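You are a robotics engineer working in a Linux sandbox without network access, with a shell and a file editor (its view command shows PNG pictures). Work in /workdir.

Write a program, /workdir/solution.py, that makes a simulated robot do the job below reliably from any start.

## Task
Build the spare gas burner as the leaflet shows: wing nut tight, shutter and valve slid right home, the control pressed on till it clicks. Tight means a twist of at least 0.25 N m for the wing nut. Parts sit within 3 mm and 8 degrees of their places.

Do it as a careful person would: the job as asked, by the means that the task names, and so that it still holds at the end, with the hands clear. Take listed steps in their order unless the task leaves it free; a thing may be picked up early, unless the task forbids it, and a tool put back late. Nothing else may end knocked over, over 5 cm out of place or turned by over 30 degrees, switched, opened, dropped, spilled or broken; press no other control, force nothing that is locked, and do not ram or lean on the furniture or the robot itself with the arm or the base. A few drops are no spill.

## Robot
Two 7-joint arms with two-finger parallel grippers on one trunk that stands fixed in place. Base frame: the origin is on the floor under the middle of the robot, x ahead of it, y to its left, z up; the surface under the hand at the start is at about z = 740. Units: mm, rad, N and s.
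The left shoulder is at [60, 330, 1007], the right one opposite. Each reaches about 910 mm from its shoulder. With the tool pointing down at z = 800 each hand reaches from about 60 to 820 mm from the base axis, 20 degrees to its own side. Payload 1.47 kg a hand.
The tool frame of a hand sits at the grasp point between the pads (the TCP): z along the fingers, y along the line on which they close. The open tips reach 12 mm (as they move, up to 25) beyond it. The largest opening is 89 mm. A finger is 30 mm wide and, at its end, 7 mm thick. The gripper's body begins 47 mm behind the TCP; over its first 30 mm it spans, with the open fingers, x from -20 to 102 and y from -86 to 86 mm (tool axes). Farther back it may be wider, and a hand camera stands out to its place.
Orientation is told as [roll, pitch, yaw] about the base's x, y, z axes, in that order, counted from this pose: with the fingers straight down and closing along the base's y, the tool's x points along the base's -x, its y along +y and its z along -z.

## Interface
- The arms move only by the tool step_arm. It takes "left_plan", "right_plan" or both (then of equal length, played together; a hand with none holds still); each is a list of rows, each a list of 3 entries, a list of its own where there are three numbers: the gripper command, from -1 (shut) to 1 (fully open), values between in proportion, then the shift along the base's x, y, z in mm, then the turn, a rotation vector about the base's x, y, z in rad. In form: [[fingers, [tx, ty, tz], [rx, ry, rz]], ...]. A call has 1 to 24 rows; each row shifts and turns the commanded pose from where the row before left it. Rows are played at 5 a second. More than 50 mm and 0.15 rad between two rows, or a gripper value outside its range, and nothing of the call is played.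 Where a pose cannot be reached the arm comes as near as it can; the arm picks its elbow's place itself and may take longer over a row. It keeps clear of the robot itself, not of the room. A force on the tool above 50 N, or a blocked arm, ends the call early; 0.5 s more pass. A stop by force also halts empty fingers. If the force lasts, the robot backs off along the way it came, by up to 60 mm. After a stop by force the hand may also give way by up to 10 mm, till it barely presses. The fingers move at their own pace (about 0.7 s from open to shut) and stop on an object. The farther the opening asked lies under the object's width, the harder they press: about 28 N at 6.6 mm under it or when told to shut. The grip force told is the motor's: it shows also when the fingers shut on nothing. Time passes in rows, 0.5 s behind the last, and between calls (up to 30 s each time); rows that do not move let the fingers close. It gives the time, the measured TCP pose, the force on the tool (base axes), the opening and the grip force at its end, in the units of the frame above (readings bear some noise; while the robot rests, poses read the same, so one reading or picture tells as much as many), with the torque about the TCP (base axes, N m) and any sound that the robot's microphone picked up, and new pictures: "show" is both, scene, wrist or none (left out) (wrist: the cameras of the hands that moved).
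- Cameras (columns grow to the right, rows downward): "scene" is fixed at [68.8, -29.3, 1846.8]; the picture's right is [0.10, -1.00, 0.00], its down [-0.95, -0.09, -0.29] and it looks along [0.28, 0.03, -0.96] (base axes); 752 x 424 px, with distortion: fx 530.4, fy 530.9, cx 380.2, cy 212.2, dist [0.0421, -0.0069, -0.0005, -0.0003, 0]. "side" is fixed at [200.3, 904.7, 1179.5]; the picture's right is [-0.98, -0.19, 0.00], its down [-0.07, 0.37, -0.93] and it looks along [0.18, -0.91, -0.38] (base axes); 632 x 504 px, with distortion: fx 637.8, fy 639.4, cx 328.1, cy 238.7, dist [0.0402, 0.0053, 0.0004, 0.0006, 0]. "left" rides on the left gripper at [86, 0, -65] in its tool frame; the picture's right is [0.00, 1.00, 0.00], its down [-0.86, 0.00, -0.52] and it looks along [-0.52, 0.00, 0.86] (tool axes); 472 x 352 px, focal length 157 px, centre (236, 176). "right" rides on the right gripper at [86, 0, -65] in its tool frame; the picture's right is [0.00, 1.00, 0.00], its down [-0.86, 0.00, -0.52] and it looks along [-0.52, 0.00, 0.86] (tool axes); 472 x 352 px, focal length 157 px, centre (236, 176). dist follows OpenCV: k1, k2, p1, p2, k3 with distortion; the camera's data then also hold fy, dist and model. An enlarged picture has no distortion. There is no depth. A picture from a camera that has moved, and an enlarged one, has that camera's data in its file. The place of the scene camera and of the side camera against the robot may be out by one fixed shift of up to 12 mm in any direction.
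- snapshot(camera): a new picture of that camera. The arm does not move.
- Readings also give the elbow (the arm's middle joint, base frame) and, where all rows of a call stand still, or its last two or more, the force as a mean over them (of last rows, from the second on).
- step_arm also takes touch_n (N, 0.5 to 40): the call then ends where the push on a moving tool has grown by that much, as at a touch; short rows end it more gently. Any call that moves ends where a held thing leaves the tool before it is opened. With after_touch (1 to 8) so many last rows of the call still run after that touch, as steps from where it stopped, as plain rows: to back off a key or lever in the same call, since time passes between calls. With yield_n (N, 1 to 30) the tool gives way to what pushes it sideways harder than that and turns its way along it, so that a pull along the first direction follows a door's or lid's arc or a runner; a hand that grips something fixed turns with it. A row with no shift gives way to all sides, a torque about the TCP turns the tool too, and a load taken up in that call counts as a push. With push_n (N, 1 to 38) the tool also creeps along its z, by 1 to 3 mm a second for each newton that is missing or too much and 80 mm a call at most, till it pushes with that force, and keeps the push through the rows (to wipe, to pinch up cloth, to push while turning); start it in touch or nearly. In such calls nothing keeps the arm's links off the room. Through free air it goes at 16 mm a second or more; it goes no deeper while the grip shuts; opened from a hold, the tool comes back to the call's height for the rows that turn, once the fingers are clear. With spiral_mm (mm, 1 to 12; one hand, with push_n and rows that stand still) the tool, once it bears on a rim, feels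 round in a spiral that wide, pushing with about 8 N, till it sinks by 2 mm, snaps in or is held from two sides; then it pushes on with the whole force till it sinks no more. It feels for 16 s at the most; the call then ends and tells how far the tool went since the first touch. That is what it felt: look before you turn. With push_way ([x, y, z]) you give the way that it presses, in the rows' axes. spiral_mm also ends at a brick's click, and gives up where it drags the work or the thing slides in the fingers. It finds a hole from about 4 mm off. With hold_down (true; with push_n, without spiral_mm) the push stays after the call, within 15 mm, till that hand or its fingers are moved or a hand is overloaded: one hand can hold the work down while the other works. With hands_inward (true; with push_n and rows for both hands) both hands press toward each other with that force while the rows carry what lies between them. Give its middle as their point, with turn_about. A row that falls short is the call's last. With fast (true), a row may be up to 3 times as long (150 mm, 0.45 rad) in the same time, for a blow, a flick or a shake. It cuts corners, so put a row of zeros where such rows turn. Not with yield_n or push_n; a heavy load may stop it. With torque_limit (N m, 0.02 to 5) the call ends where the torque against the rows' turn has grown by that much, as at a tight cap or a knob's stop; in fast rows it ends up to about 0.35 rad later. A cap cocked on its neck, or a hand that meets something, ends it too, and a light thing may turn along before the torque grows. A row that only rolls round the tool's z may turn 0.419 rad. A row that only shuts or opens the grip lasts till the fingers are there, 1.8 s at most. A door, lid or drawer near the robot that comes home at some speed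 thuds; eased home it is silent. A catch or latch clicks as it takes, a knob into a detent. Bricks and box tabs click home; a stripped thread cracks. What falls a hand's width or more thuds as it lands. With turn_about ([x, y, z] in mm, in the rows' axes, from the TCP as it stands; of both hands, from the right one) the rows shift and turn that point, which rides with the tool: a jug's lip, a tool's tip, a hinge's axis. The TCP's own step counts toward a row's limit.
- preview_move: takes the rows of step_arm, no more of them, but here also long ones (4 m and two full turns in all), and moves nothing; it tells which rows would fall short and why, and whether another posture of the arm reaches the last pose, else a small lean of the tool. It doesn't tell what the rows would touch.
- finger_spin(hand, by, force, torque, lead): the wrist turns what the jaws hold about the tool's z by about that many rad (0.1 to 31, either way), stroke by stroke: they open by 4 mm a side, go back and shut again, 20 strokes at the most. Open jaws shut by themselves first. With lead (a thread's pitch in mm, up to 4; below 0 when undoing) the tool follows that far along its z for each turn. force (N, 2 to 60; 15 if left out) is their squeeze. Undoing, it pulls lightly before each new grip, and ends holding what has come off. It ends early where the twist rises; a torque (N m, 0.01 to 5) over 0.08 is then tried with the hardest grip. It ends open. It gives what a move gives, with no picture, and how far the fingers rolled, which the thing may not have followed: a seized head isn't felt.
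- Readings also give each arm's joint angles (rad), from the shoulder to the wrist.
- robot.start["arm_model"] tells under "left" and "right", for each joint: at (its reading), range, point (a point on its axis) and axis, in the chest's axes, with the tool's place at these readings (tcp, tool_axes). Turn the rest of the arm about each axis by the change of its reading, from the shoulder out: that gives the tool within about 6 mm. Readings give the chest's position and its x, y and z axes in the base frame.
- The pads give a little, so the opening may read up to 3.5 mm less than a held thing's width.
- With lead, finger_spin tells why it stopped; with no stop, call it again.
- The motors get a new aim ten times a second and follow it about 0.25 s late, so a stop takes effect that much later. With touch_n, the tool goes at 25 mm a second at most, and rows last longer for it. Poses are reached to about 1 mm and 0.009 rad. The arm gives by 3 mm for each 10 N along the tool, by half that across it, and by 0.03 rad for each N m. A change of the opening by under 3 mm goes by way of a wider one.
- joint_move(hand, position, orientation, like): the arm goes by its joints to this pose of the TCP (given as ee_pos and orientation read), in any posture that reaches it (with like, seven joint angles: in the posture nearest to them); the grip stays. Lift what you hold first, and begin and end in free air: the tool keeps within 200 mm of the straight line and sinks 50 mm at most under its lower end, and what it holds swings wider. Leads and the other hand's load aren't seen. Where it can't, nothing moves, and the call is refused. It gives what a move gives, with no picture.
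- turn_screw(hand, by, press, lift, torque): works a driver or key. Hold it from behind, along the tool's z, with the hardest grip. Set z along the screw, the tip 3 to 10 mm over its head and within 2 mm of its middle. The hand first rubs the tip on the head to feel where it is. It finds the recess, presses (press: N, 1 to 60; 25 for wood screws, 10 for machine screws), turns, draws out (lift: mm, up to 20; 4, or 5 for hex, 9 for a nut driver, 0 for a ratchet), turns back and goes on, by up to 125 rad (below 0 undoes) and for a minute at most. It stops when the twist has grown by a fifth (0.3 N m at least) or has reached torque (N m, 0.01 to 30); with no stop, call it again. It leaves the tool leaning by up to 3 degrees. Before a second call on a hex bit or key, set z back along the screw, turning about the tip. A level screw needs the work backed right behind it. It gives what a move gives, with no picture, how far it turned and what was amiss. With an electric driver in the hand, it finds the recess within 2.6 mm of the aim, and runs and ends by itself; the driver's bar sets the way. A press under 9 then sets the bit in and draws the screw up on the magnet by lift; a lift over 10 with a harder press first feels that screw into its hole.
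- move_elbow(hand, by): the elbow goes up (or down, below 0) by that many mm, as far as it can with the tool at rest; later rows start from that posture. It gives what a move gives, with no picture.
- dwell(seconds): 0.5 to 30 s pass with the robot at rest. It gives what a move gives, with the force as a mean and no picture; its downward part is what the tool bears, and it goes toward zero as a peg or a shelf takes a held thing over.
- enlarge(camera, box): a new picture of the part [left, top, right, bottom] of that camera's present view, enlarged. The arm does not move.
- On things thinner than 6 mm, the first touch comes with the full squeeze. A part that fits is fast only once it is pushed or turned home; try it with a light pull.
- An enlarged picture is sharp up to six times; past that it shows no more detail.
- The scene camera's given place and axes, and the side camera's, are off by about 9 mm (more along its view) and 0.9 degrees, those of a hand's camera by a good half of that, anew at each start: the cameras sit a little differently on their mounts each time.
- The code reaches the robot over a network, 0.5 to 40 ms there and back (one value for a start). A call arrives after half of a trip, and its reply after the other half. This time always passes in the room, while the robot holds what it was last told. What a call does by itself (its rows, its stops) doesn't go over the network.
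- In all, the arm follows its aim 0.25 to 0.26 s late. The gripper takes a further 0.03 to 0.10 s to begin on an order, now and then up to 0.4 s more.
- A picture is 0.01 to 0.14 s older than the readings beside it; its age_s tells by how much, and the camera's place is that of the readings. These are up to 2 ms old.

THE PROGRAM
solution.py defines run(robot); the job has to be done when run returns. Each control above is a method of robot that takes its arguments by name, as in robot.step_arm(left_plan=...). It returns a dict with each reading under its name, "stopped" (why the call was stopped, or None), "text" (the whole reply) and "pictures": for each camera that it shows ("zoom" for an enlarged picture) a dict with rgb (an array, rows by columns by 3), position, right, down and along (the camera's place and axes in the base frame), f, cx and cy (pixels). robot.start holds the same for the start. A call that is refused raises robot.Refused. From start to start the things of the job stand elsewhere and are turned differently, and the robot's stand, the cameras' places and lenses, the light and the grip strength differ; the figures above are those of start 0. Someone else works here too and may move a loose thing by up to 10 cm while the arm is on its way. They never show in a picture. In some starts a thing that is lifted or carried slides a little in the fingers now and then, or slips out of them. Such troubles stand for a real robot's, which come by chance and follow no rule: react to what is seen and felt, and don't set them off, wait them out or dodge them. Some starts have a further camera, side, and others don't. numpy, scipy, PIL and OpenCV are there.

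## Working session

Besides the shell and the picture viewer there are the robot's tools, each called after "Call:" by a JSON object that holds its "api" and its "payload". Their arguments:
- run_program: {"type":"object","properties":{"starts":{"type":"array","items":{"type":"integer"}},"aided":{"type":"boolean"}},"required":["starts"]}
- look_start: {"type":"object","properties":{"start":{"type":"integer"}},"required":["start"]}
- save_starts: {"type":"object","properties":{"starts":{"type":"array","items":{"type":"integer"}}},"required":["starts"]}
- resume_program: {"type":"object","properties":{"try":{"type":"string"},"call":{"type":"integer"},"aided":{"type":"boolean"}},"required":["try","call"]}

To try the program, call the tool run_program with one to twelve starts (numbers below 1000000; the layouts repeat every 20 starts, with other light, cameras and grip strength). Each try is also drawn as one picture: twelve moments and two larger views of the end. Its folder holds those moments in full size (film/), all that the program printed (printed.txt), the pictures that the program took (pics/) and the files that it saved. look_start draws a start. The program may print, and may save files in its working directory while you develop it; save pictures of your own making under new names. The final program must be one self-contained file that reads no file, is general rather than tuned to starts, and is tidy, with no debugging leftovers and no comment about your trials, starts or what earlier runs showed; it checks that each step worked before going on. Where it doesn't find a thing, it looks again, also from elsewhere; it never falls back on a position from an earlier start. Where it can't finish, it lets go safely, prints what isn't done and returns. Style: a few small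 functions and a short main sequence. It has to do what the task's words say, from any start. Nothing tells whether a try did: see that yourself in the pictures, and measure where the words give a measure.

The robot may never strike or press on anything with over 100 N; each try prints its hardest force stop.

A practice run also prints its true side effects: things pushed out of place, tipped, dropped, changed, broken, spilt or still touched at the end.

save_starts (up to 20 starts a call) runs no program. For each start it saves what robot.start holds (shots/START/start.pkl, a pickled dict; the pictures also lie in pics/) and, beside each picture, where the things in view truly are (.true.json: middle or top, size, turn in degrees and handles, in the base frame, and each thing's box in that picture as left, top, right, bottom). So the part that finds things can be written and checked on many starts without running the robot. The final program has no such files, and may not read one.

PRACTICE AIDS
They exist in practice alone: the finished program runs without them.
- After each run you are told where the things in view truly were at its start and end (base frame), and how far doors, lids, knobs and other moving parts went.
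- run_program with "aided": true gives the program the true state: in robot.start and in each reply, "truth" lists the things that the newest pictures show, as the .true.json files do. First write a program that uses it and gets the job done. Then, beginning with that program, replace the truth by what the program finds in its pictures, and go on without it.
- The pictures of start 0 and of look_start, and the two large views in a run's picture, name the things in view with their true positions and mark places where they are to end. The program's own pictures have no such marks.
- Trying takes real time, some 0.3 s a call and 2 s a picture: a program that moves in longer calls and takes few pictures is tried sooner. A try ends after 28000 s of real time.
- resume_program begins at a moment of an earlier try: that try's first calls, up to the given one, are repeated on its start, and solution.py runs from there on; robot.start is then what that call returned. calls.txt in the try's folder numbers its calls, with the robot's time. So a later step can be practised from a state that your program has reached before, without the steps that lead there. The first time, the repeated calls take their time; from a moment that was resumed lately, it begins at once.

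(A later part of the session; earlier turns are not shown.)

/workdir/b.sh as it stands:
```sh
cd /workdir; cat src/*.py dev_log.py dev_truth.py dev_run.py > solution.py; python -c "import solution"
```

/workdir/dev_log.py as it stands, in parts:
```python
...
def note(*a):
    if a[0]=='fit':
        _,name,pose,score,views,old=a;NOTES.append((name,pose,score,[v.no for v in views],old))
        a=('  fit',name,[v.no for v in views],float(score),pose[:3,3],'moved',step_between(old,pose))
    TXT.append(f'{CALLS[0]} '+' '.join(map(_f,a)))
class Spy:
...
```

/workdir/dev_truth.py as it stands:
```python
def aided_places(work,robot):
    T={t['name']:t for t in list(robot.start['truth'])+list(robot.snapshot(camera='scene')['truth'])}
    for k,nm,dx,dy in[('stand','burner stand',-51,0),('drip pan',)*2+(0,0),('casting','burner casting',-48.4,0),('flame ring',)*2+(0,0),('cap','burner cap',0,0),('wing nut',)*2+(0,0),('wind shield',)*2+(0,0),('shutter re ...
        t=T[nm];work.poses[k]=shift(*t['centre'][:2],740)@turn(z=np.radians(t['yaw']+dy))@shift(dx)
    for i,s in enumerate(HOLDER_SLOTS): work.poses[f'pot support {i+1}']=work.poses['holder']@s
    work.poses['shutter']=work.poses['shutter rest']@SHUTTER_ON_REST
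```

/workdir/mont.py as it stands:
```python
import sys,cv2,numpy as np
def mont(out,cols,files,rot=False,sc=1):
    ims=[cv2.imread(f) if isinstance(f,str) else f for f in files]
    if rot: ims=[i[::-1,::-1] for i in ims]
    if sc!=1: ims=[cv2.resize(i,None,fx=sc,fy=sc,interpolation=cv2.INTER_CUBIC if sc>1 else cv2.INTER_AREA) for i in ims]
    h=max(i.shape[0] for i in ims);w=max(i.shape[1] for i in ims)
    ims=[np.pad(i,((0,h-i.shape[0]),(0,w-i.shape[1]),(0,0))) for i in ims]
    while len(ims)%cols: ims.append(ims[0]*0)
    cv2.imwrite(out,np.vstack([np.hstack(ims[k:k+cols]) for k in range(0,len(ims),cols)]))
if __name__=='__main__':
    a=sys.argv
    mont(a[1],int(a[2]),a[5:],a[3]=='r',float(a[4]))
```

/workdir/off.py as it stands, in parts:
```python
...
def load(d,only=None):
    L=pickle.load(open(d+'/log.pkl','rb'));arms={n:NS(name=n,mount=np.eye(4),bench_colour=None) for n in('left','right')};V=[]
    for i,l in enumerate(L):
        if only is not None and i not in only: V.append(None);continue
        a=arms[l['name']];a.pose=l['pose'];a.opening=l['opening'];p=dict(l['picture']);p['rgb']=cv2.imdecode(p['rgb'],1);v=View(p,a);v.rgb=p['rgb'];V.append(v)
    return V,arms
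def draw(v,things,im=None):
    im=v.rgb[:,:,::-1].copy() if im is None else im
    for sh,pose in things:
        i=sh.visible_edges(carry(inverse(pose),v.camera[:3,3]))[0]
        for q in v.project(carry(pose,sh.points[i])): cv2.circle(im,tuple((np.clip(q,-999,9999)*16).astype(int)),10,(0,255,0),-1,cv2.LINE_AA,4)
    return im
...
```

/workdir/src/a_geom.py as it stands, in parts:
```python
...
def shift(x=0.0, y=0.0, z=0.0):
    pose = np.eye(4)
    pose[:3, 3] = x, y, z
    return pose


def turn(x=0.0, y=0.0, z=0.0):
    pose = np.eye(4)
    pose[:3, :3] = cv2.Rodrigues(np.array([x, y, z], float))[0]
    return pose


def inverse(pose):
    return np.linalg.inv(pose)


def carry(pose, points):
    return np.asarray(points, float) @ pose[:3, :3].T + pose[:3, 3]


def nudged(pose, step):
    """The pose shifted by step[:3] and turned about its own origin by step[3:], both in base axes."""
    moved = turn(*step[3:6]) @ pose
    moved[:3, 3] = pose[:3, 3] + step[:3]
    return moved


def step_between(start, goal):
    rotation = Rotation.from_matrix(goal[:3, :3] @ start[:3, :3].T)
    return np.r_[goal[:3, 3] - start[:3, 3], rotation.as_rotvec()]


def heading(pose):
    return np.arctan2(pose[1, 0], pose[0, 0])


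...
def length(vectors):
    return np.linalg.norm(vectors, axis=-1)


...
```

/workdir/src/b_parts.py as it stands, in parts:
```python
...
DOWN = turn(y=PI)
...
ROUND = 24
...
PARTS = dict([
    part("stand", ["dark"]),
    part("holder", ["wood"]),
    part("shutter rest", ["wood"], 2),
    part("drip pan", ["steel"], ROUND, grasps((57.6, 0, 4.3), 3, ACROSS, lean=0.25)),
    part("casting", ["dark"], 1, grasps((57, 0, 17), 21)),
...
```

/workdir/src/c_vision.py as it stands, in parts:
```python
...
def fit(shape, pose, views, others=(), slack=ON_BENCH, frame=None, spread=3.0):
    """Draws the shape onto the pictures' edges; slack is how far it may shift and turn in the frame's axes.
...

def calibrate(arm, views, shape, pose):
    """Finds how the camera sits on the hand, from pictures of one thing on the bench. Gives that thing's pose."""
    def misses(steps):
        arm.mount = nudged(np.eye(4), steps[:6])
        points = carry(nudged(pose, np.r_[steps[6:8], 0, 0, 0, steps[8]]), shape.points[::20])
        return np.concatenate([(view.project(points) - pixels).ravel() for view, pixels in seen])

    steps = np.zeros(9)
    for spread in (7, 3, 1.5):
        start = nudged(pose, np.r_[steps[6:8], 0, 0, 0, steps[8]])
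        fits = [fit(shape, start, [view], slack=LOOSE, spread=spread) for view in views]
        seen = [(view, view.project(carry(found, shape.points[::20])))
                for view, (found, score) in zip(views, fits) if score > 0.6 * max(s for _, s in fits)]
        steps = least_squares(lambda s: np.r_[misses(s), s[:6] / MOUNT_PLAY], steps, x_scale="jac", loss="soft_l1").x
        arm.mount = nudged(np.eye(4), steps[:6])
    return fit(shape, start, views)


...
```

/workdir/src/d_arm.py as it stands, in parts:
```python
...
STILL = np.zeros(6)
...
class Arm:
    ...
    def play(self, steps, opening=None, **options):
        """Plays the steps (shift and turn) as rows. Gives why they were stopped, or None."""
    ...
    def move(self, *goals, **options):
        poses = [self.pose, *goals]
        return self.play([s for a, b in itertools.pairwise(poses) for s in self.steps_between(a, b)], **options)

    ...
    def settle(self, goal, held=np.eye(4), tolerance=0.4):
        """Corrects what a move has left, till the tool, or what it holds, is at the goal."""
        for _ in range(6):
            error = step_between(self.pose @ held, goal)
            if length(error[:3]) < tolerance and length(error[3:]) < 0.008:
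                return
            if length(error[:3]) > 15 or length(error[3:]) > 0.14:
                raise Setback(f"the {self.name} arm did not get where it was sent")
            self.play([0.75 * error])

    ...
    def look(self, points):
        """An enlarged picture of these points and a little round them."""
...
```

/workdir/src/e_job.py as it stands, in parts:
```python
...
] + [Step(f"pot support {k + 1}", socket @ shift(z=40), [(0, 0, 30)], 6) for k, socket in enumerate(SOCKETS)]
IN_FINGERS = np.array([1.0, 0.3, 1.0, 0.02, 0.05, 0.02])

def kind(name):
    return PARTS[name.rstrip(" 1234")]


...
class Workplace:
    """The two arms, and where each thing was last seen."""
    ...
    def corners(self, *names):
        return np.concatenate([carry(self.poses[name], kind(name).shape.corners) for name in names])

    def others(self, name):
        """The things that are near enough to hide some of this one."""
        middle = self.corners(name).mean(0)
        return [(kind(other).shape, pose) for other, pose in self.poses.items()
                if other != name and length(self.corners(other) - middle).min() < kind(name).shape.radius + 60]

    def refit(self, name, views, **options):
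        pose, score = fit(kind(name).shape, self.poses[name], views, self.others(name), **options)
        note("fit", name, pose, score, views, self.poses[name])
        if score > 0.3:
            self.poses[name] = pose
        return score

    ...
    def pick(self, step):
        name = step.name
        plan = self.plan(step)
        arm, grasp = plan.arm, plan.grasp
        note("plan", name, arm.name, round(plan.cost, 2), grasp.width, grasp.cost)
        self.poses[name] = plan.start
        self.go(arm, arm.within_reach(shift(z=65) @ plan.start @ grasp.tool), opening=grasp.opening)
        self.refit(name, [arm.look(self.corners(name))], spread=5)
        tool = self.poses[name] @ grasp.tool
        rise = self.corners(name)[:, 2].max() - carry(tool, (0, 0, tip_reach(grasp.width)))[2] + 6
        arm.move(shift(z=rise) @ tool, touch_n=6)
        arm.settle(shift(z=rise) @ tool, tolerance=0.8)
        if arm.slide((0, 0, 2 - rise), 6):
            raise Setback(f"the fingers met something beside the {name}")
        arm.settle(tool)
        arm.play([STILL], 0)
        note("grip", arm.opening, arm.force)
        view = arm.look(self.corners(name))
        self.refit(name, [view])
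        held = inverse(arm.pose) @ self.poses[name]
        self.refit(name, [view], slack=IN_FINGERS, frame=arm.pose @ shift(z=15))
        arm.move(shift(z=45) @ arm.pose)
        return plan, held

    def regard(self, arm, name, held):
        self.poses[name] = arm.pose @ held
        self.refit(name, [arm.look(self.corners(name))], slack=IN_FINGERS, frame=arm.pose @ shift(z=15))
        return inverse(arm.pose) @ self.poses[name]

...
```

```bash
cd /workdir && cat runs/009_start0/notes.txt
```

```text
19   fit stand [0, 1, 2, 3] 0.61 [493.3 118.4 740.0] moved [0.0 0.0 0.0 | 0.0 0.0 0.0]
19 mount left [-0.7 -2.1 9.3 | -0.7 0.1 -0.1]
38   fit stand [4, 5, 6, 7] 0.63 [493.1 118.7 740.0] moved [0.0 0.0 0.0 | 0.0 0.0 0.0]
38 mount right [-4.0 -0.1 1.0 | 0.1 -0.1 -0.2]
38 plan drip pan right 0.29 3 0.00
42   fit drip pan [8] 0.92 [331.4 -416.8 740.0] moved [-1.6 -0.8 0.0 | -0.0 0.0 -2.9]
53 grip 5.00 [0.2 -0.8 0.0]
54   fit drip pan [9] 0.42 [329.3 -420.2 740.0] moved [-2.1 -3.4 0.0 | -0.0 0.0 -6.1]
54   fit drip pan [9] 0.76 [329.3 -419.1 740.7] moved [-0.0 1.1 0.7 | -1.2 0.3 -0.0]
58 carried 5.00 [0.8 0.4 0.0]
59   fit drip pan [10] 0.74 [492.0 119.8 868.4] moved [-0.7 0.7 -0.5 | -0.4 -0.8 1.0]
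60   fit stand [11] 0.66 [493.2 118.4 740.0] moved [0.1 -0.3 -0.0 | 0.0 0.0 -0.1]
69 before [-0.8 -0.3 -79.4 | 0.1 0.3 0.1] [0.0 -0.9 -1.9]
70    stop: stopped in row 5 (right hand): the force on the tool changed by as much as was asked; the commanded pose now l
70 after [-0.6 0.2 -72.7 | -0.3 0.5 0.2] [0.0 -1.3 -0.9] True None
71   fit drip pan [12] 0.77 [493.2 117.5 855.3] moved [-0.6 -0.8 2.6 | 1.0 -2.0 0.1]
74   fit drip pan [13] 0.06 [495.5 118.8 848.5] moved [2.3 1.3 -6.8 | -2.9 -4.2 -7.5]
75   fit stand [14] 0.59 [493.4 118.7 740.0] moved [0.2 0.3 -0.0 | 0.0 -0.0 -0.0]
75 seated drip pan [1.2 0.0 75.3 | 2.4 1.6 -0.0]
75 plan casting right 9.41 21 0.00
79   fit casting [15] 0.88 [297.3 150.3 740.0] moved [-0.7 -0.1 -0.0 | 0.0 0.0 0.3]
92 grip 21.00 [-0.6 1.7 0.1]
93   fit casting [16] 0.83 [297.4 149.8 740.0] moved [0.0 -0.6 0.0 | 0.0 0.0 -0.1]
93   fit casting [16] 0.83 [297.3 149.9 740.3] moved [-0.0 0.1 0.3 | 0.2 0.1 -0.0]
97    stop: stopped in row 2 (right hand): the force on the tool changed by as much as was asked; the commanded pose now l
97 Traceback (most recent call last):
  File "solution.py", line 830, in run
    work.put(step,*work.pick(step))
    ~~~~~~~~^^^^^^^^^^^^^^^^^^^^^^^
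  File "solution.py", line 737, in put
    self.go(arm, self.poses["stand"] @ shift(*-12 * way) @ route[0] @ inverse(held), hang)
    ~~~~~~~^^^^^^^^^^^^^^^^^^^^^^^^^^^^^^^^^^^^^^^^^^^^^^^^^^^^^^^^^^^^^^^^^^^^^^^^^^^^^^^
  File "solution.py", line 673, in go
    raise Setback(f"the {arm.name} arm was stopped on its way")
<run_path>.Setback: the right arm was stopped on its way
```

```bash
cd /workdir && cat > sv.py <<'E'
# usage: sv.py run cols scale view...
from off import *
d='runs/'+sys.argv[1];cols=int(sys.argv[2]);sc=float(sys.argv[3]);ids=[int(a) for a in sys.argv[4:]]
V,_=load(d,[abs(i) for i in ids]);N=pickle.load(open(d+'/notes.pkl','rb'));ims=[]
for i in ids:
    v=V[abs(i)];th={n[0]:n[1] for n in N if i in n[3]}
    im=draw(v,[(kind(k).shape,p) for k,p in th.items()]);cv2.putText(im,str(i),(5,20),0,.6,(255,0,0),2);ims.append(im)
mont('/tmp/m.png',cols,ims,False,sc)
E
python - <<'E'
p='/workdir/off.py';s=open(p).read()
s=s.replace("    return V,arms","    for l in L: arms[l['name']].mount=l.get('mount',np.eye(4))\n    return V,arms")
open(p,'w').write(s)
E
python sv.py 009_start0 3 1 8 9 10 12 -12 -13 14 16 -10
```

```text
(no output)
```

View /tmp/m.png

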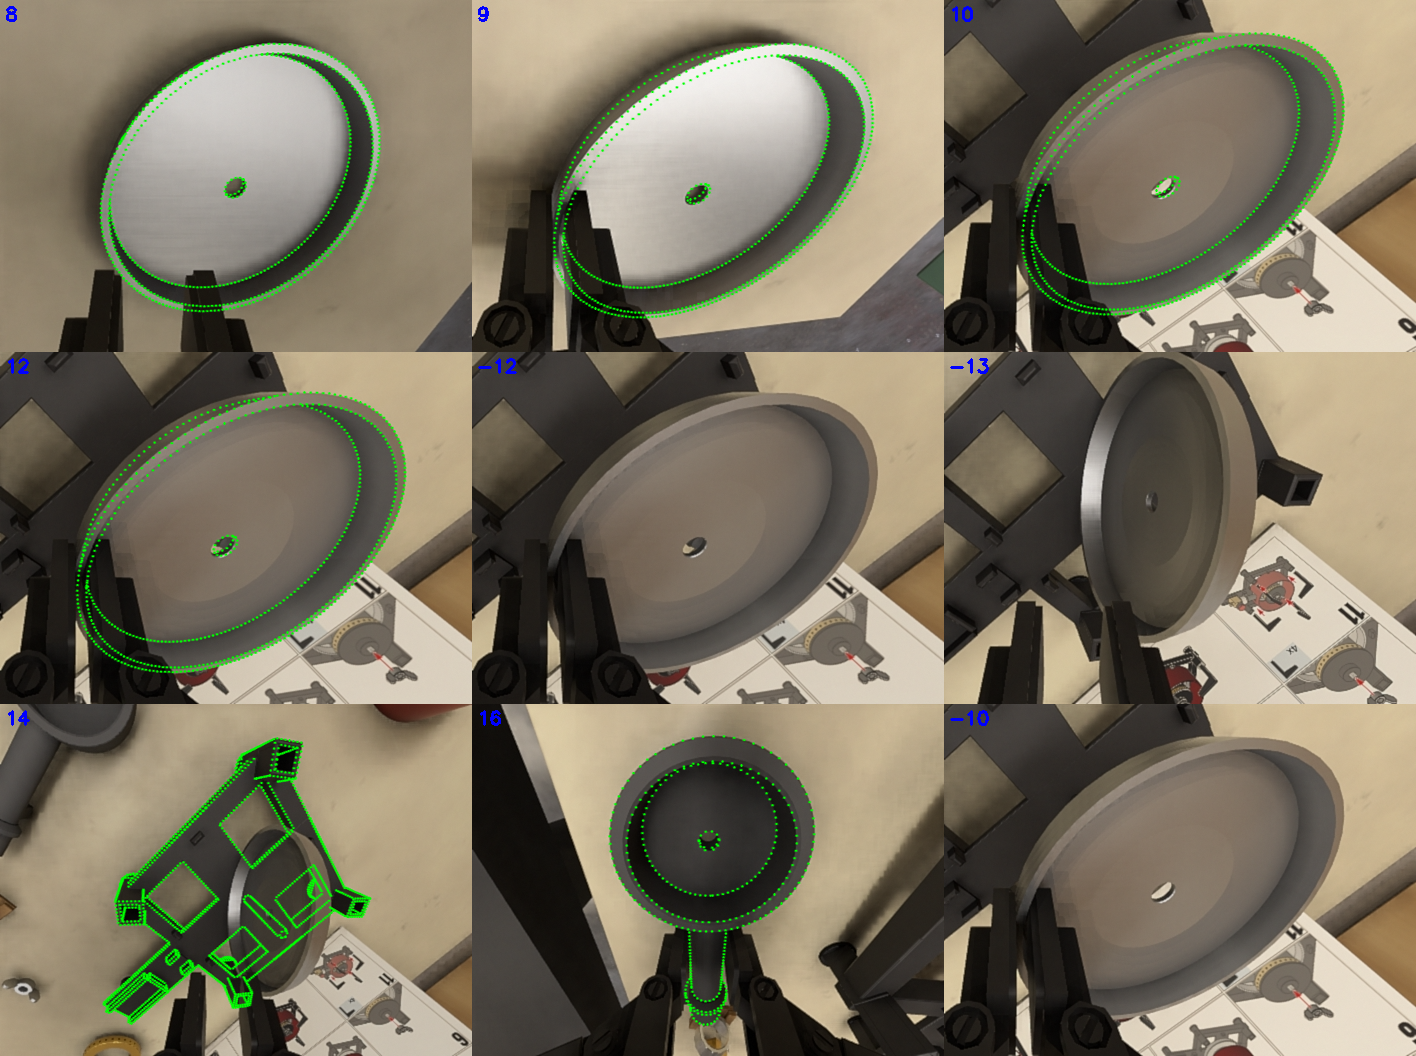

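```bash
cd /workdir && cat > t_a.py <<'E'
from off import *
d='runs/009_start0';V,_=load(d);N=pickle.load(open(d+'/notes.pkl','rb'));ims=[]
sh=PARTS['drip pan'].shape
for i in(8,9,10,12):
    n=[n for n in N if i in n[3]][-1];v=V[i];fr=v.tool@shift(z=20);R=[]
    for a in(-.12,-.06,0,.06,.12):
      for b in (-.06,0,.06):
        p,s=fit(sh,fr@turn(x=a,y=b)@inverse(fr)@n[1],[v],slack=np.array([5,5,5,.2,.2,.2]),frame=fr,spread=4);R.append((s,p))
    print(np.array([r[0] for r in R]).round(2))
    s,p=max(R,key=lambda r:r[0]);print(i,s,p[:3,3],p[:3,2],'in tool',(inverse(v.tool)@p)[:3,3],(inverse(v.tool)@p)[:3,2], 'tip in pan',carry(inverse(p)@v.tool,(0,0,24.6)));ims.append(draw(v,[(sh,p)]))
mont('/tmp/m.png',2,ims,False,1.5)
E
python t_a.py
```

```text
[0.4  0.39 0.41 0.9  0.92 0.91 0.91 0.91 0.91 0.51 0.92 0.5  0.42 0.46 0.44]
8 0.9211045364891519 [ 331.506 -416.658  740.249] [ 0.002 -0.     1.   ] in tool [ -4.147  37.98  105.001] [ 0.002  0.251 -0.968] tip in pan [57.094 -0.55  68.292]
[0.35 0.37 0.33 0.37 0.82 0.82 0.83 0.83 0.82 0.83 0.83 0.44 0.43 0.44 0.39]
9 0.8333333333333334 [ 329.375 -417.177  741.739] [-0.004  0.017  1.   ] in tool [-1.011 55.057 40.906] [-0.005  0.227 -0.974] tip in pan [57.296  1.96   3.399]
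[0.36 0.37 0.4  0.51 0.58 0.72 0.85 0.85 0.83 0.68 0.84 0.5  0.46 0.45 0.43]
10 0.85 [488.978 118.329 869.864] [-0.008 -0.007  1.   ] in tool [ 0.181 54.549 41.583] [-0.005  0.231 -0.973] tip in pan [56.969  1.8    3.929]
[0.45 0.41 0.39 0.46 0.86 0.86 0.86 0.86 0.86 0.67 0.86 0.48 0.44 0.43 0.43]
12 0.8624454148471615 [491.164 116.455 856.366] [-0.038 -0.032  0.999] in tool [-0.318 55.244 39.388] [ 0.009  0.201 -0.98 ] tip in pan [56.322  9.32   3.412]
```

View /tmp/m.png

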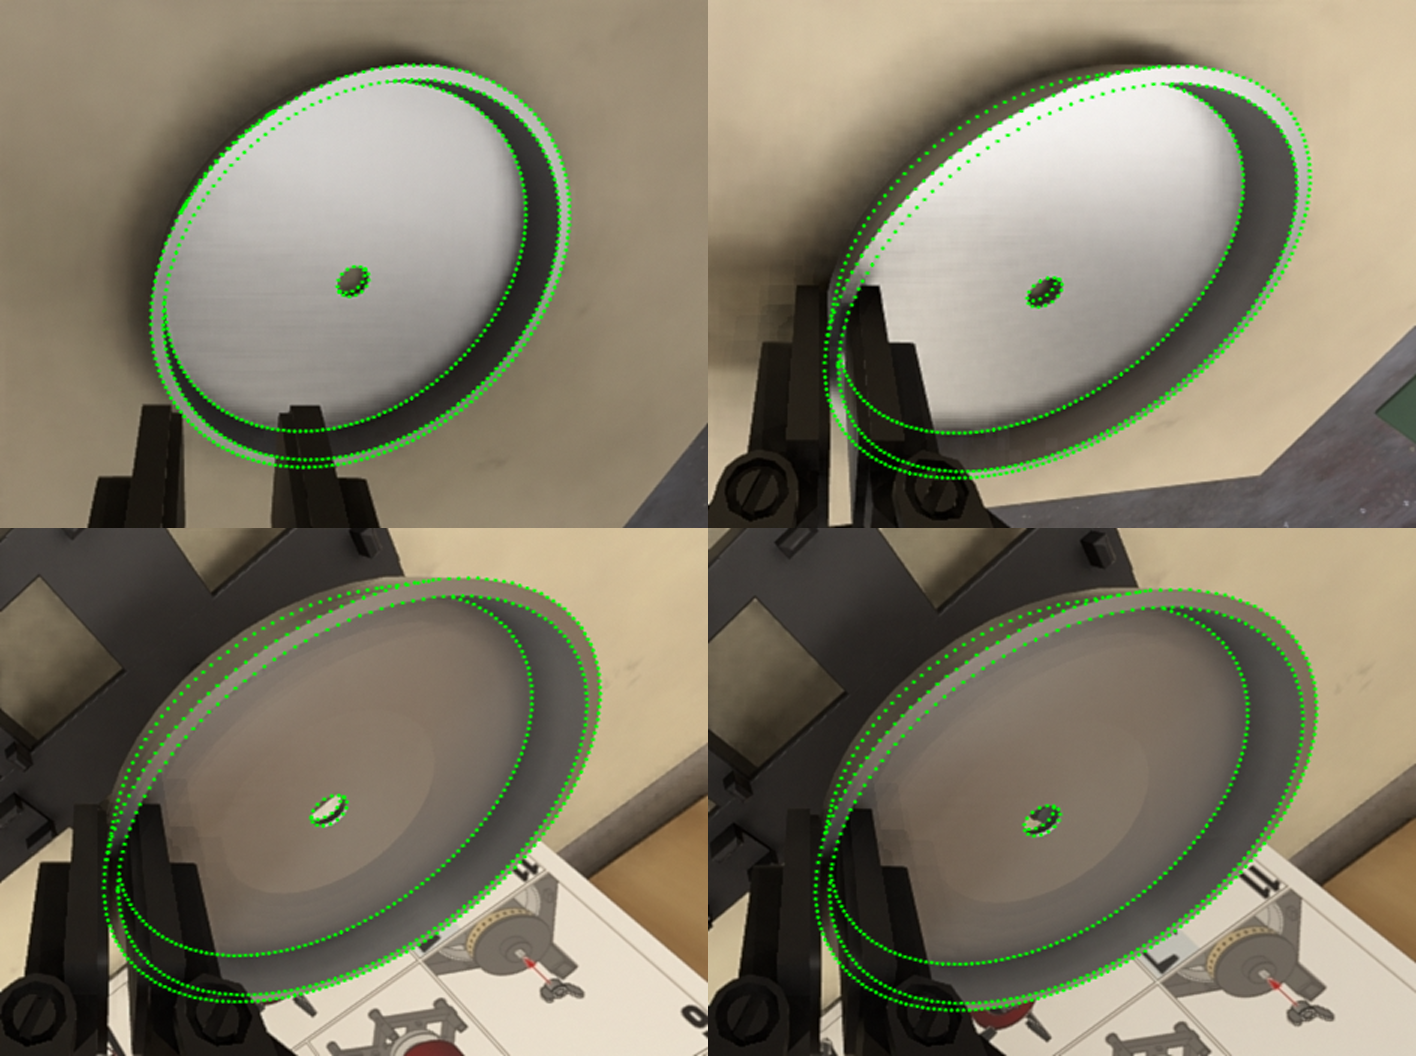

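```bash
cd /workdir && python - <<'E'
p='/workdir/src/c_vision.py';s=open(p).read()
s=s.replace('''def calibrate(''','''def best_fit(shape, pose, views, guesses, frame=None, **options):
    """The best of the fits that begin at the pose nudged by each guess, in the frame's axes."""
    frame = shift(*pose[:3, 3]) if frame is None else frame
    starts = [frame @ nudged(np.eye(4), np.array(guess, float)) for guess in guesses]
    return max((fit(shape, start @ inverse(frame) @ pose, views, frame=start, **options) for start in starts), key=lambda f: f[1])


def calibrate(''')
open(p,'w').write(s)
p='/workdir/src/e_job.py';s=open(p).read()
s=s.replace('''    def refit(self, name, views, **options):
        pose, score = fit(kind(name).shape, self.poses[name], views, self.others(name), **options)
''','''    def refit(self, name, views, guesses=(STILL,), **options):
        pose, score = best_fit(kind(name).shape, self.poses[name], views, guesses, others=self.others(name), **options)
        if kind(name).symmetry == ROUND:
            pose = pose @ turn(z=heading(inverse(pose) @ self.poses[name]))
        if name == "shutter":
            pose = pose @ turn(x=step_between(np.eye(4), inverse(pose) @ self.poses[name])[3])
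''')
s=s.replace("IN_FINGERS = np.array([1.0, 0.3, 1.0, 0.02, 0.05, 0.02])","""IN_FINGERS = np.array([2.0, 1.0, 2.0, 0.05, 0.1, 0.05])
SLIDES = [STILL, *np.diag([2.5, 2, 2.5, 0, 0.06, 0])[[0, 1, 2, 4]], *-np.diag([2.5, 2, 2.5, 0, 0.06, 0])[[0, 1, 2, 4]]]""")
s=s.replace('''        view = arm.look(self.corners(name))
        self.refit(name, [view])
        held = inverse(arm.pose) @ self.poses[name]
        self.refit(name, [view], slack=IN_FINGERS, frame=arm.pose @ shift(z=15))
''','''        held = self.regard(arm, name, inverse(grasp.tool))
''')
s=s.replace("self.refit(name, [arm.look(self.corners(name))], slack=IN_FINGERS, frame=arm.pose @ shift(z=15))","self.refit(name, [arm.look(self.corners(name))], SLIDES, slack=IN_FINGERS, frame=arm.pose @ shift(z=15))")
open(p,'w').write(s)
p='/workdir/src/d_arm.py';s=open(p).read()
s=s.replace('''            if length(error[:3]) < tolerance''','''            note("      err", error)
            if length(error[:3]) < tolerance''')
open(p,'w').write(s)
E
sh b.sh
```

```text
(no output)
```

Call:
{"api": "run_program", "payload": {"starts": [0], "aided": true}}

```text
start 0: the program ran to its end; ended at 255 s after 197 calls; force stops 0; side effects: gb nut is still touched; picture: runs/010_start0/film.png
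truly, at the start (base frame, mm): burner stand middle [488.0, 68.0, 798.0], turned -97.0 degrees; drip pan middle [333.0, -416.0, 747.0], turned 153.0 degrees; burner casting middle [298.0, 102.0, 760.0], turned -90.0 degrees; flame ring middle [521.0, -183.0, 749.0], turned 145.0 degrees; burner cap middle [516.0, -307.0, 747.0], turned -3.0 degrees; wind shield middle [462.0, 398.0, 770.0], turned 168.0 degrees; gas valve middle [311.0, -124.0, 769.0], turned -59.0 degrees; air shutter middle [307.0, -47.0, 761.0], turned -16.0 degrees; pot support middle [312.0, 394.0, 793.0], turned 174.0 degrees; pot support middle [307.0, 350.0, 793.0], turned 174.0 degrees; pot support middle [302.0, 306.0, 793.0], turned 174.0 degrees; pot support middle [297.0, 262.0, 793.0], turned 174.0 degrees; wing nut middle [375.0, -119.0, 749.0], turned -12.0 degrees; gas control middle [265.0, -294.0, 749.0], turned 161.0 degrees; shutter rest middle [307.0, -47.0, 745.0], turned -106.0 degrees; support holder middle [296.0, 329.0, 760.0], turned -96.0 degrees
truly, at the end (base frame, mm): burner stand middle [488.0, 68.0, 798.0], turned -97.0 degrees; drip pan middle [494.0, 118.0, 787.0], turned -98.0 degrees; burner casting middle [489.0, 70.0, 803.0], turned -97.0 degrees; flame ring middle [495.0, 118.0, 825.0], turned -143.0 degrees; burner cap middle [494.0, 119.0, 840.0], turned 8.0 degrees; wind shield middle [462.0, 398.0, 770.0], turned 168.0 degrees; gas valve middle [311.0, -124.0, 769.0], turned -59.0 degrees; air shutter middle [307.0, -47.0, 761.0], turned -16.0 degrees; pot support middle [312.0, 394.0, 793.0], turned 174.0 degrees; pot support middle [307.0, 350.0, 793.0], turned 174.0 degrees; pot support middle [302.0, 306.0, 793.0], turned 174.0 degrees; pot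 support middle [297.0, 262.0, 793.0], turned 174.0 degrees; wing nut middle [494.0, 118.0, 879.0], turned -96.0 degrees; gas control middle [265.0, -294.0, 749.0], turned 161.0 degrees; shutter rest middle [307.0, -47.0, 745.0], turned -106.0 degrees; leaflet middle [751.0, -35.0, 873.0], turned -92.0 degrees
Traceback (most recent call last):
  File "solution.py", line 840, in run
    work.put(step,*work.pick(step))
    ~~~~~~~~^^^^^^^^^^^^^^^^^^^^^^^
  File "solution.py", line 753, in put
    arm.play([step_between(arm.pose, stand @ shift(*-back * way) @ route[0] @ inverse(held))])
    ~~~~~~~~^^^^^^^^^^^^^^^^^^^^^^^^^^^^^^^^^^^^^^^^^^^^^^^^^^^^^^^^^^^^^^^^^^^^^^^^^^^^^^^^^^
  File "solution.py", line 521, in play
    self.readings.update(self.robot.step_arm(**{self.name + "_plan": rows[first:first + 24]}, **options))
                         ~~~~~~~~~~~~~~~~~~~^^^^^^^^^^^^^^^^^^^^^^^^^^^^^^^^^^^^^^^^^^^^^^^^^^^^^^^^^^^^
  File "solution.py", line 816, in call
    CALLS[0]+=1;out=v(**kw)
                    ~^^^^^^
Refused: row 1 steps farther than a row can; nothing moved
calls 197 real 168 cpu 11
```

```bash
cd /workdir && cat runs/010_start0/notes.txt
```

```text
19   fit stand [0, 1, 2, 3] 0.62 [493.4 118.5 740.0] moved [0.0 0.0 0.0 | 0.0 0.0 0.0]
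19 mount left [-0.4 -2.1 9.3 | -0.7 -0.0 0.1]
38   fit stand [4, 5, 6, 7] 0.62 [493.1 118.7 740.0] moved [0.0 0.0 0.0 | 0.0 0.0 0.0]
38 mount right [-3.9 -0.4 0.8 | 0.1 -0.1 -0.1]
38 plan drip pan right 0.29 3 0.00
42   fit drip pan [8] 0.91 [331.4 -416.8 740.0] moved [-1.6 -0.8 0.0 | -0.0 0.0 0.0]
43       err [-1.0 0.7 0.5 | -0.1 -0.3 0.1]
44       err [0.2 -0.2 -0.6 | -0.2 0.1 0.1]
45       err [0.2 -0.2 -3.0 | -0.1 0.1 0.1]
46       err [-0.7 -0.2 -0.9 | -0.1 0.1 0.1]
47       err [0.2 -0.3 -0.1 | 0.3 0.2 0.1]
48       err [0.0 -0.0 -0.2 | -0.1 -0.3 0.1]
49 grip 4.70 [-0.2 0.0 0.1]
50   fit drip pan [9] 0.84 [330.1 -416.2 741.6] moved [-0.9 0.3 1.9 | -0.8 -0.6 0.0]
54 carried 4.70 [0.6 0.9 -1.4]
55   fit drip pan [10] 0.84 [492.4 120.8 867.7] moved [-0.9 0.7 -0.4 | 0.0 0.1 0.0]
56   fit stand [11] 0.64 [493.3 118.4 740.0] moved [0.2 -0.3 -0.0 | 0.0 0.0 -0.0]
59       err [-0.4 0.5 -0.4 | -0.1 0.1 -0.1]
60       err [0.9 -0.7 0.2 | 0.4 0.1 -0.0]
61       err [0.2 0.1 -0.0 | 0.1 0.1 -0.0]
61 before [0.2 0.1 -79.0 | 0.1 0.1 -0.0] [0.4 0.4 -2.0]
63    stop: stopped in row 4 (right hand): the force on the tool changed by as much as was asked; the commanded pose now l
63 after [-0.9 0.2 -0.4 | 0.1 0.1 -0.0] [-0.2 -0.5 1.0] True None
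64   fit drip pan [12] 0.87 [494.2 118.4 780.9] moved [0.0 0.2 0.5 | 0.1 -0.2 0.0]
67   fit drip pan [13] 0.95 [494.1 118.2 780.2] moved [-0.1 -0.1 -0.7 | -0.1 0.3 0.0]
68   fit stand [14] 0.60 [493.5 118.6 740.0] moved [0.2 0.2 -0.0 | -0.0 0.0 0.0]
68 seated drip pan [0.3 0.6 0.2 | -0.0 -0.0 0.0]
68 plan casting right 0.15 21 0.00
72   fit casting [15] 0.89 [297.3 150.6 740.0] moved [-0.7 0.2 -0.0 | 0.0 0.0 0.2]
73       err [0.4 -0.3 0.8 | -0.1 -0.0 -0.1]
74       err [0.5 -0.2 0.0 | -0.1 -0.0 -0.1]
75       err [1.3 0.3 -1.7 | -0.1 -0.1 -0.1]
76       err [-0.3 0.2 -0.4 | 0.4 0.0 -0.2]
77       err [-0.2 0.5 -0.3 | -0.1 -0.1 -0.1]
78       err [-0.3 0.4 -0.4 | -0.1 -0.0 -0.1]
79       err [-0.1 0.3 0.8 | -0.1 -0.0 -0.1]
80       err [0.0 0.2 -0.2 | 0.4 0.0 0.3]
82 grip 20.60 [0.7 0.1 0.9]
83   fit casting [16] 0.87 [296.9 150.5 740.2] moved [-0.5 0.1 -0.6 | -0.0 -0.1 -0.2]
87 carried 20.60 [1.0 0.3 -5.6]
88   fit casting [17] 0.76 [493.5 118.0 855.8] moved [-0.4 -0.1 0.2 | 0.1 0.2 0.1]
89   fit stand [18] 0.69 [492.9 118.9 740.0] moved [-0.6 0.3 0.0 | -0.0 0.0 0.0]
92       err [-0.3 0.0 -0.7 | 0.0 0.3 0.2]
93       err [0.2 0.0 0.1 | -0.3 0.2 -0.3]
94       err [0.4 0.4 0.1 | 0.1 -0.2 0.1]
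95       err [-1.0 -0.0 0.8 | 0.2 -0.1 0.1]
96       err [0.3 -0.1 -0.6 | 0.1 -0.1 -0.1]
97       err [0.2 -0.2 -1.1 | -0.3 0.2 -0.1]
98 before [-0.1 1.1 -62.0 | -0.2 -0.3 0.1] [1.0 0.8 -6.2]
99    stop: stopped in row 23 (right hand): the force on the tool changed by as much as was asked; the commanded pose now 
99 after [-0.0 0.8 -0.2 | -0.0 -0.2 -0.1] [-0.5 0.2 -3.5] True None
100   fit casting [19] 0.77 [493.7 118.0 783.2] moved [0.8 -0.0 0.1 | 0.0 0.0 0.0]
103   fit casting [20] 0.75 [493.5 118.1 782.9] moved [-0.2 0.1 -0.3 | 0.1 -0.0 0.0]
104   fit stand [21] 0.64 [493.1 118.7 740.0] moved [0.2 -0.2 -0.0 | 0.0 0.0 0.0]
104 seated casting [0.5 0.4 -0.1 | -0.2 0.2 0.1]
104 plan flame ring right 0.24 79.40 0.00
108   fit flame ring [22] 0.93 [519.9 -183.3 740.0] moved [-1.1 -0.3 0.0 | -0.0 0.0 -0.0]
109       err [-0.5 -0.0 0.8 | 0.0 -0.1 -0.3]
110       err [-0.5 -0.8 -0.5 | 0.0 -0.1 0.2]
111       err [0.4 0.3 -0.5 | 0.0 -0.1 0.2]
112       err [-0.3 -0.5 -2.9 | -0.1 -0.1 0.2]
113       err [0.6 1.1 -0.2 | 0.0 -0.1 -0.3]
114       err [0.1 0.2 -0.2 | -0.0 0.3 0.2]
115 grip 79.60 [-0.8 0.6 0.2]
116   fit flame ring [23] 0.93 [519.9 -182.8 740.8] moved [0.3 0.8 0.5 | 0.1 0.3 0.0]
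120 carried 79.60 [0.6 0.5 -2.1]
121   fit flame ring [24] 0.92 [493.0 117.6 834.6] moved [-0.1 0.8 -0.4 | -0.1 0.0 0.0]
122   fit stand [25] 0.60 [493.4 118.9 740.0] moved [0.3 0.2 0.0 | -0.0 0.0 0.0]
125       err [-0.4 0.2 -0.5 | 0.4 0.1 -0.3]
126       err [0.2 -0.1 -0.4 | -0.2 -0.5 -0.3]
127       err [-0.0 0.6 -0.1 | -0.1 -0.0 0.2]
128       err [-0.0 -0.7 0.4 | -0.1 -0.0 0.2]
129       err [-0.1 0.4 -0.4 | 0.3 0.0 -0.2]
130       err [-0.0 0.4 -0.5 | 0.2 0.0 -0.2]
131 before [0.1 0.3 -7.6 | -0.3 -0.0 0.4] [-0.7 1.0 -1.8]
132    stop: stopped in row 5 (right hand): the force on the tool changed by as much as was asked; the commanded pose now l
132 after [-0.2 0.2 -2.6 | -0.3 -0.0 0.3] [0.7 0.1 -1.3] True None
133   fit flame ring [26] 0.91 [493.6 119.1 819.0] moved [-0.0 0.4 0.1 | 3.2 -0.0 0.0]
136   fit flame ring [27] 0.96 [493.8 118.7 816.6] moved [0.1 -0.5 -2.3 | -3.3 0.3 0.0]
137   fit stand [28] 0.64 [493.2 118.7 740.0] moved [-0.2 -0.2 -0.0 | 0.0 0.0 0.0]
137 seated flame ring [-0.1 0.6 0.3 | -0.3 0.1 -0.3]
137 plan cap right 0.30 28.20 0.00
141   fit cap [29] 0.83 [514.8 -307.3 740.0] moved [-1.2 -0.3 0.0 | -0.0 0.0 -0.0]
142       err [-1.2 -1.2 0.1 | 0.1 -0.1 0.1]
143       err [0.1 -1.1 0.2 | -0.3 -0.1 0.0]
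144       err [-0.3 -0.0 -1.0 | 0.1 0.0 0.1]
145       err [0.7 -0.0 0.2 | 0.1 0.0 0.1]
146       err [0.8 0.4 -2.1 | 0.1 -0.1 0.1]
147       err [0.7 0.5 -0.5 | 0.1 0.0 0.1]
148       err [0.5 0.3 0.3 | -0.5 0.4 0.2]
149       err [0.5 -0.0 0.2 | 0.1 0.0 -0.4]
150       err [-0.7 -0.0 0.4 | 0.1 -0.1 0.1]
151       err [0.1 -0.4 -0.2 | 0.1 -0.1 0.2]
153 grip 26.50 [-0.4 -0.2 0.0]
154   fit cap [30] 0.79 [515.2 -307.6 740.9] moved [1.2 0.5 0.7 | -0.4 0.3 0.0]
158 carried 26.50 [-0.1 0.8 -1.1]
159   fit cap [31] 0.77 [493.3 118.7 868.9] moved [0.0 -0.2 -0.1 | 0.2 0.2 -0.0]
160   fit stand [32] 0.49 [493.2 118.6 740.0] moved [-0.0 -0.0 0.0 | -0.0 0.0 -0.1]
163       err [0.7 -1.1 -0.0 | -0.1 0.0 0.2]
164       err [-0.3 0.1 0.4 | -0.1 0.0 0.2]
165       err [0.1 -0.1 -0.3 | -0.1 0.0 0.2]
165 before [0.1 -0.1 -25.3 | -0.1 0.0 0.2] [0.1 -0.2 -1.3]
166    stop: stopped in row 8 (right hand): the force on the tool changed by as much as was asked; the commanded pose now l
166 after [-0.6 -0.1 -7.6 | -0.1 0.0 -0.3] [-0.2 -0.1 -0.9] True None
167   fit cap [33] 0.67 [494.1 119.2 840.9] moved [0.3 0.5 -0.2 | -0.6 1.1 0.0]
170   fit cap [34] 0.82 [493.2 118.8 833.4] moved [-0.9 -0.4 -7.5 | 0.3 -0.5 -0.0]
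171   fit stand [35] 0.55 [493.2 118.7 740.0] moved [0.0 0.1 0.0 | 0.0 0.0 0.0]
171 seated cap [-0.1 0.0 -0.1 | -0.5 -0.2 0.2]
171 plan wing nut left 0.07 3.60 0.00
179   fit wing nut [36] 0.82 [374.5 -118.8 740.0] moved [-0.5 0.2 0.0 | -0.0 0.0 0.4]
180       err [1.4 0.0 -0.3 | 0.1 -0.0 0.3]
181       err [-0.1 -1.1 0.7 | 0.1 -0.0 -0.2]
182       err [-0.0 0.0 -0.2 | 0.1 -0.0 -0.2]
183       err [-0.0 -0.3 -2.0 | 0.1 -0.0 -0.2]
184       err [-0.0 -0.4 0.1 | -0.4 -0.1 0.3]
185       err [-0.7 0.2 -0.4 | 0.2 -0.0 -0.2]
186       err [-0.5 0.2 -0.3 | 0.1 -0.0 -0.2]
187       err [0.7 -0.7 -0.3 | 0.2 -0.0 0.4]
188       err [-0.2 -0.2 0.1 | -0.4 -0.1 -0.1]
189 grip 4.00 [-0.4 0.4 0.0]
190   fit wing nut [37] 0.78 [375.1 -118.7 740.4] moved [0.7 -0.7 0.9 | -0.5 -0.4 -0.7]
194 carried 4.00 [-0.3 0.1 0.1]
195   fit wing nut [38] 0.81 [493.4 116.1 871.1] moved [-0.8 -2.7 1.3 | -8.7 1.1 1.4]
196   fit stand [39] 0.63 [493.1 118.2 740.0] moved [-0.1 -0.5 -0.0 | -0.0 0.0 0.0]
197 Traceback (most recent call last):
  File "solution.py", line 840, in run
    work.put(step,*work.pick(step))
    ~~~~~~~~^^^^^^^^^^^^^^^^^^^^^^^
  File "solution.py", line 753, in put
    arm.play([step_between(arm.pose, stand @ shift(*-back * way) @ route[0] @ inverse(held))])
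    ~~~~~~~~^^^^^^^^^^^^^^^^^^^^^^^^^^^^^^^^^^^^^^^^^^^^^^^^^^^^^^^^^^^^^^^^^^^^^^^^^^^^^^^^^^
  File "solution.py", line 521, in play
    self.readings.update(self.robot.step_arm(**{self.name + "_plan": rows[first:first + 24]}, **options))
                         ~~~~~~~~~~~~~~~~~~~^^^^^^^^^^^^^^^^^^^^^^^^^^^^^^^^^^^^^^^^^^^^^^^^^^^^^^^^^^^^
  File "solution.py", line 816, in call
    CALLS[0]+=1;out=v(**kw)
                    ~^^^^^^
           ~~~~~~~~~~~~^^
Refused: row 1 steps farther than a row can; nothing moved
```

```bash
cd /workdir && python sv.py 010_start0 3 1 36 37 38 -36 -37 -38 26 33 35; grep -n "" runs/010_start0/calls.txt | sed -n '130,134p;166,167p' | cut -c1-600
```

```text
130:130 173.0 s step_arm
131:131 173.7 s step_arm
132:132 175.3 s step_arm
133:133 175.3 s enlarge
134:134 176.5 s step_arm
166:166 215.7 s step_arm
167:167 215.7 s enlarge
```

View /tmp/m.png

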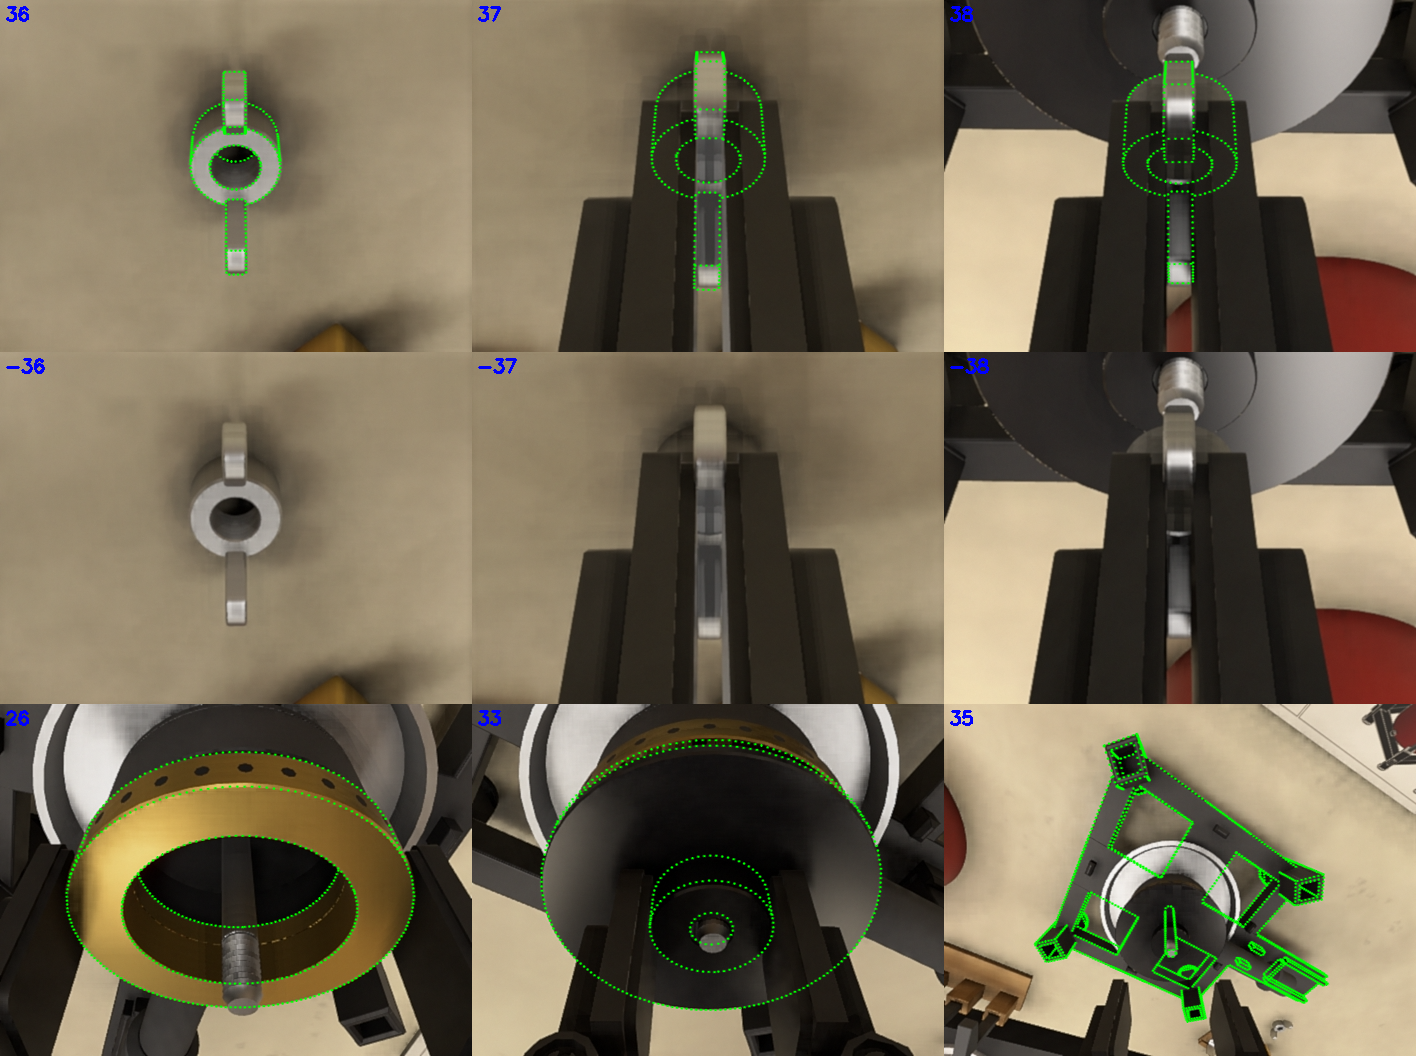

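```bash
cd /workdir && cp dev_run.py dev_run_main.py && cat > dev_run.py <<'E'
def run(robot):
    robot=Spy(robot)
    work=Workplace(robot);arm=work.arms[1]
    arm.move(shift(500,-100,950)@turn(z=-1.2)@DOWN)
    for ax,d in((0,.25),(0,-.25),(1,.25),(2,-.25),(3,.002),(5,.002)):
        P=[]
        for k in range(12):
            s=np.zeros(6);s[ax]=d;arm.play([s]);P.append(np.r_[arm.readings['right_ee_pos'],np.degrees(arm.readings['right_orientation'])])
        P=np.array(P);print(ax,P[:,ax].round(2),np.ptp(P,axis=0).round(2))
    print(arm.readings['text'])
E
sh b.sh
```

```text
(no output)
```

Call:
{"api": "resume_program", "payload": {"try": "010_start0", "call": 2}}

```text
start 0: the program crashed; ended at 5 s after 0 calls; force stops 0; side effects: none; picture: runs/011_start0/film.png
truly, at the start (base frame, mm): burner stand middle [488.0, 68.0, 798.0], turned -97.0 degrees; drip pan middle [333.0, -416.0, 747.0], turned 153.0 degrees; burner casting middle [298.0, 102.0, 760.0], turned -90.0 degrees; flame ring middle [521.0, -183.0, 749.0], turned 145.0 degrees; burner cap middle [516.0, -307.0, 747.0], turned -3.0 degrees; wind shield middle [462.0, 398.0, 770.0], turned 168.0 degrees; gas valve middle [311.0, -124.0, 769.0], turned -59.0 degrees; air shutter middle [307.0, -47.0, 761.0], turned -16.0 degrees; pot support middle [312.0, 394.0, 793.0], turned 174.0 degrees; pot support middle [307.0, 350.0, 793.0], turned 174.0 degrees; pot support middle [302.0, 306.0, 793.0], turned 174.0 degrees; pot support middle [297.0, 262.0, 793.0], turned 174.0 degrees; wing nut middle [375.0, -119.0, 749.0], turned -12.0 degrees; gas control middle [265.0, -294.0, 749.0], turned 161.0 degrees; shutter rest middle [307.0, -47.0, 745.0], turned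 -106.0 degrees; support holder middle [296.0, 329.0, 760.0], turned -96.0 degrees
truly, at the end (base frame, mm): burner stand middle [488.0, 68.0, 798.0], turned -97.0 degrees; drip pan middle [333.0, -416.0, 747.0], turned 153.0 degrees; burner casting middle [298.0, 102.0, 760.0], turned -90.0 degrees; flame ring middle [521.0, -183.0, 749.0], turned 145.0 degrees; burner cap middle [516.0, -307.0, 747.0], turned -3.0 degrees; wind shield middle [462.0, 398.0, 770.0], turned 168.0 degrees; gas valve middle [311.0, -124.0, 769.0], turned -59.0 degrees; air shutter middle [307.0, -47.0, 761.0], turned -16.0 degrees; pot support middle [312.0, 394.0, 793.0], turned 174.0 degrees; pot support middle [307.0, 350.0, 793.0], turned 174.0 degrees; pot support middle [302.0, 306.0, 793.0], turned 174.0 degrees; pot support middle [297.0, 262.0, 793.0], turned 174.0 degrees; wing nut middle [375.0, -119.0, 749.0], turned -12.0 degrees; gas control middle [265.0, -294.0, 749.0], turned 161.0 degrees; support holder middle [296.0, 329.0, 760.0], turned -96.0 degrees
Traceback (most recent call last):
  File "solution.py", line 834, in run
    work=Workplace(robot);arm=work.arms[1]
  File "solution.py", line 655, in __init__
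    self.arms = [Arm(robot, readings, name) for name in ("left", "right")]
                 ~~~^^^^^^^^^^^^^^^^^^^^^^^
  File "solution.py", line 497, in __init__
    self.lens = robot.start["pictures"][name]
                ~~~~~~~~~~~~~~~~~~~~~~~^^^^^^
KeyError: 'left'
```

```bash
cd /workdir && sed -i 's/self.lens = robot.start\["pictures"\]\[name\]/self.lens = robot.snapshot(camera=name)["pictures"][name]/' src/d_arm.py && sh b.sh
```

```text
(no output)
```

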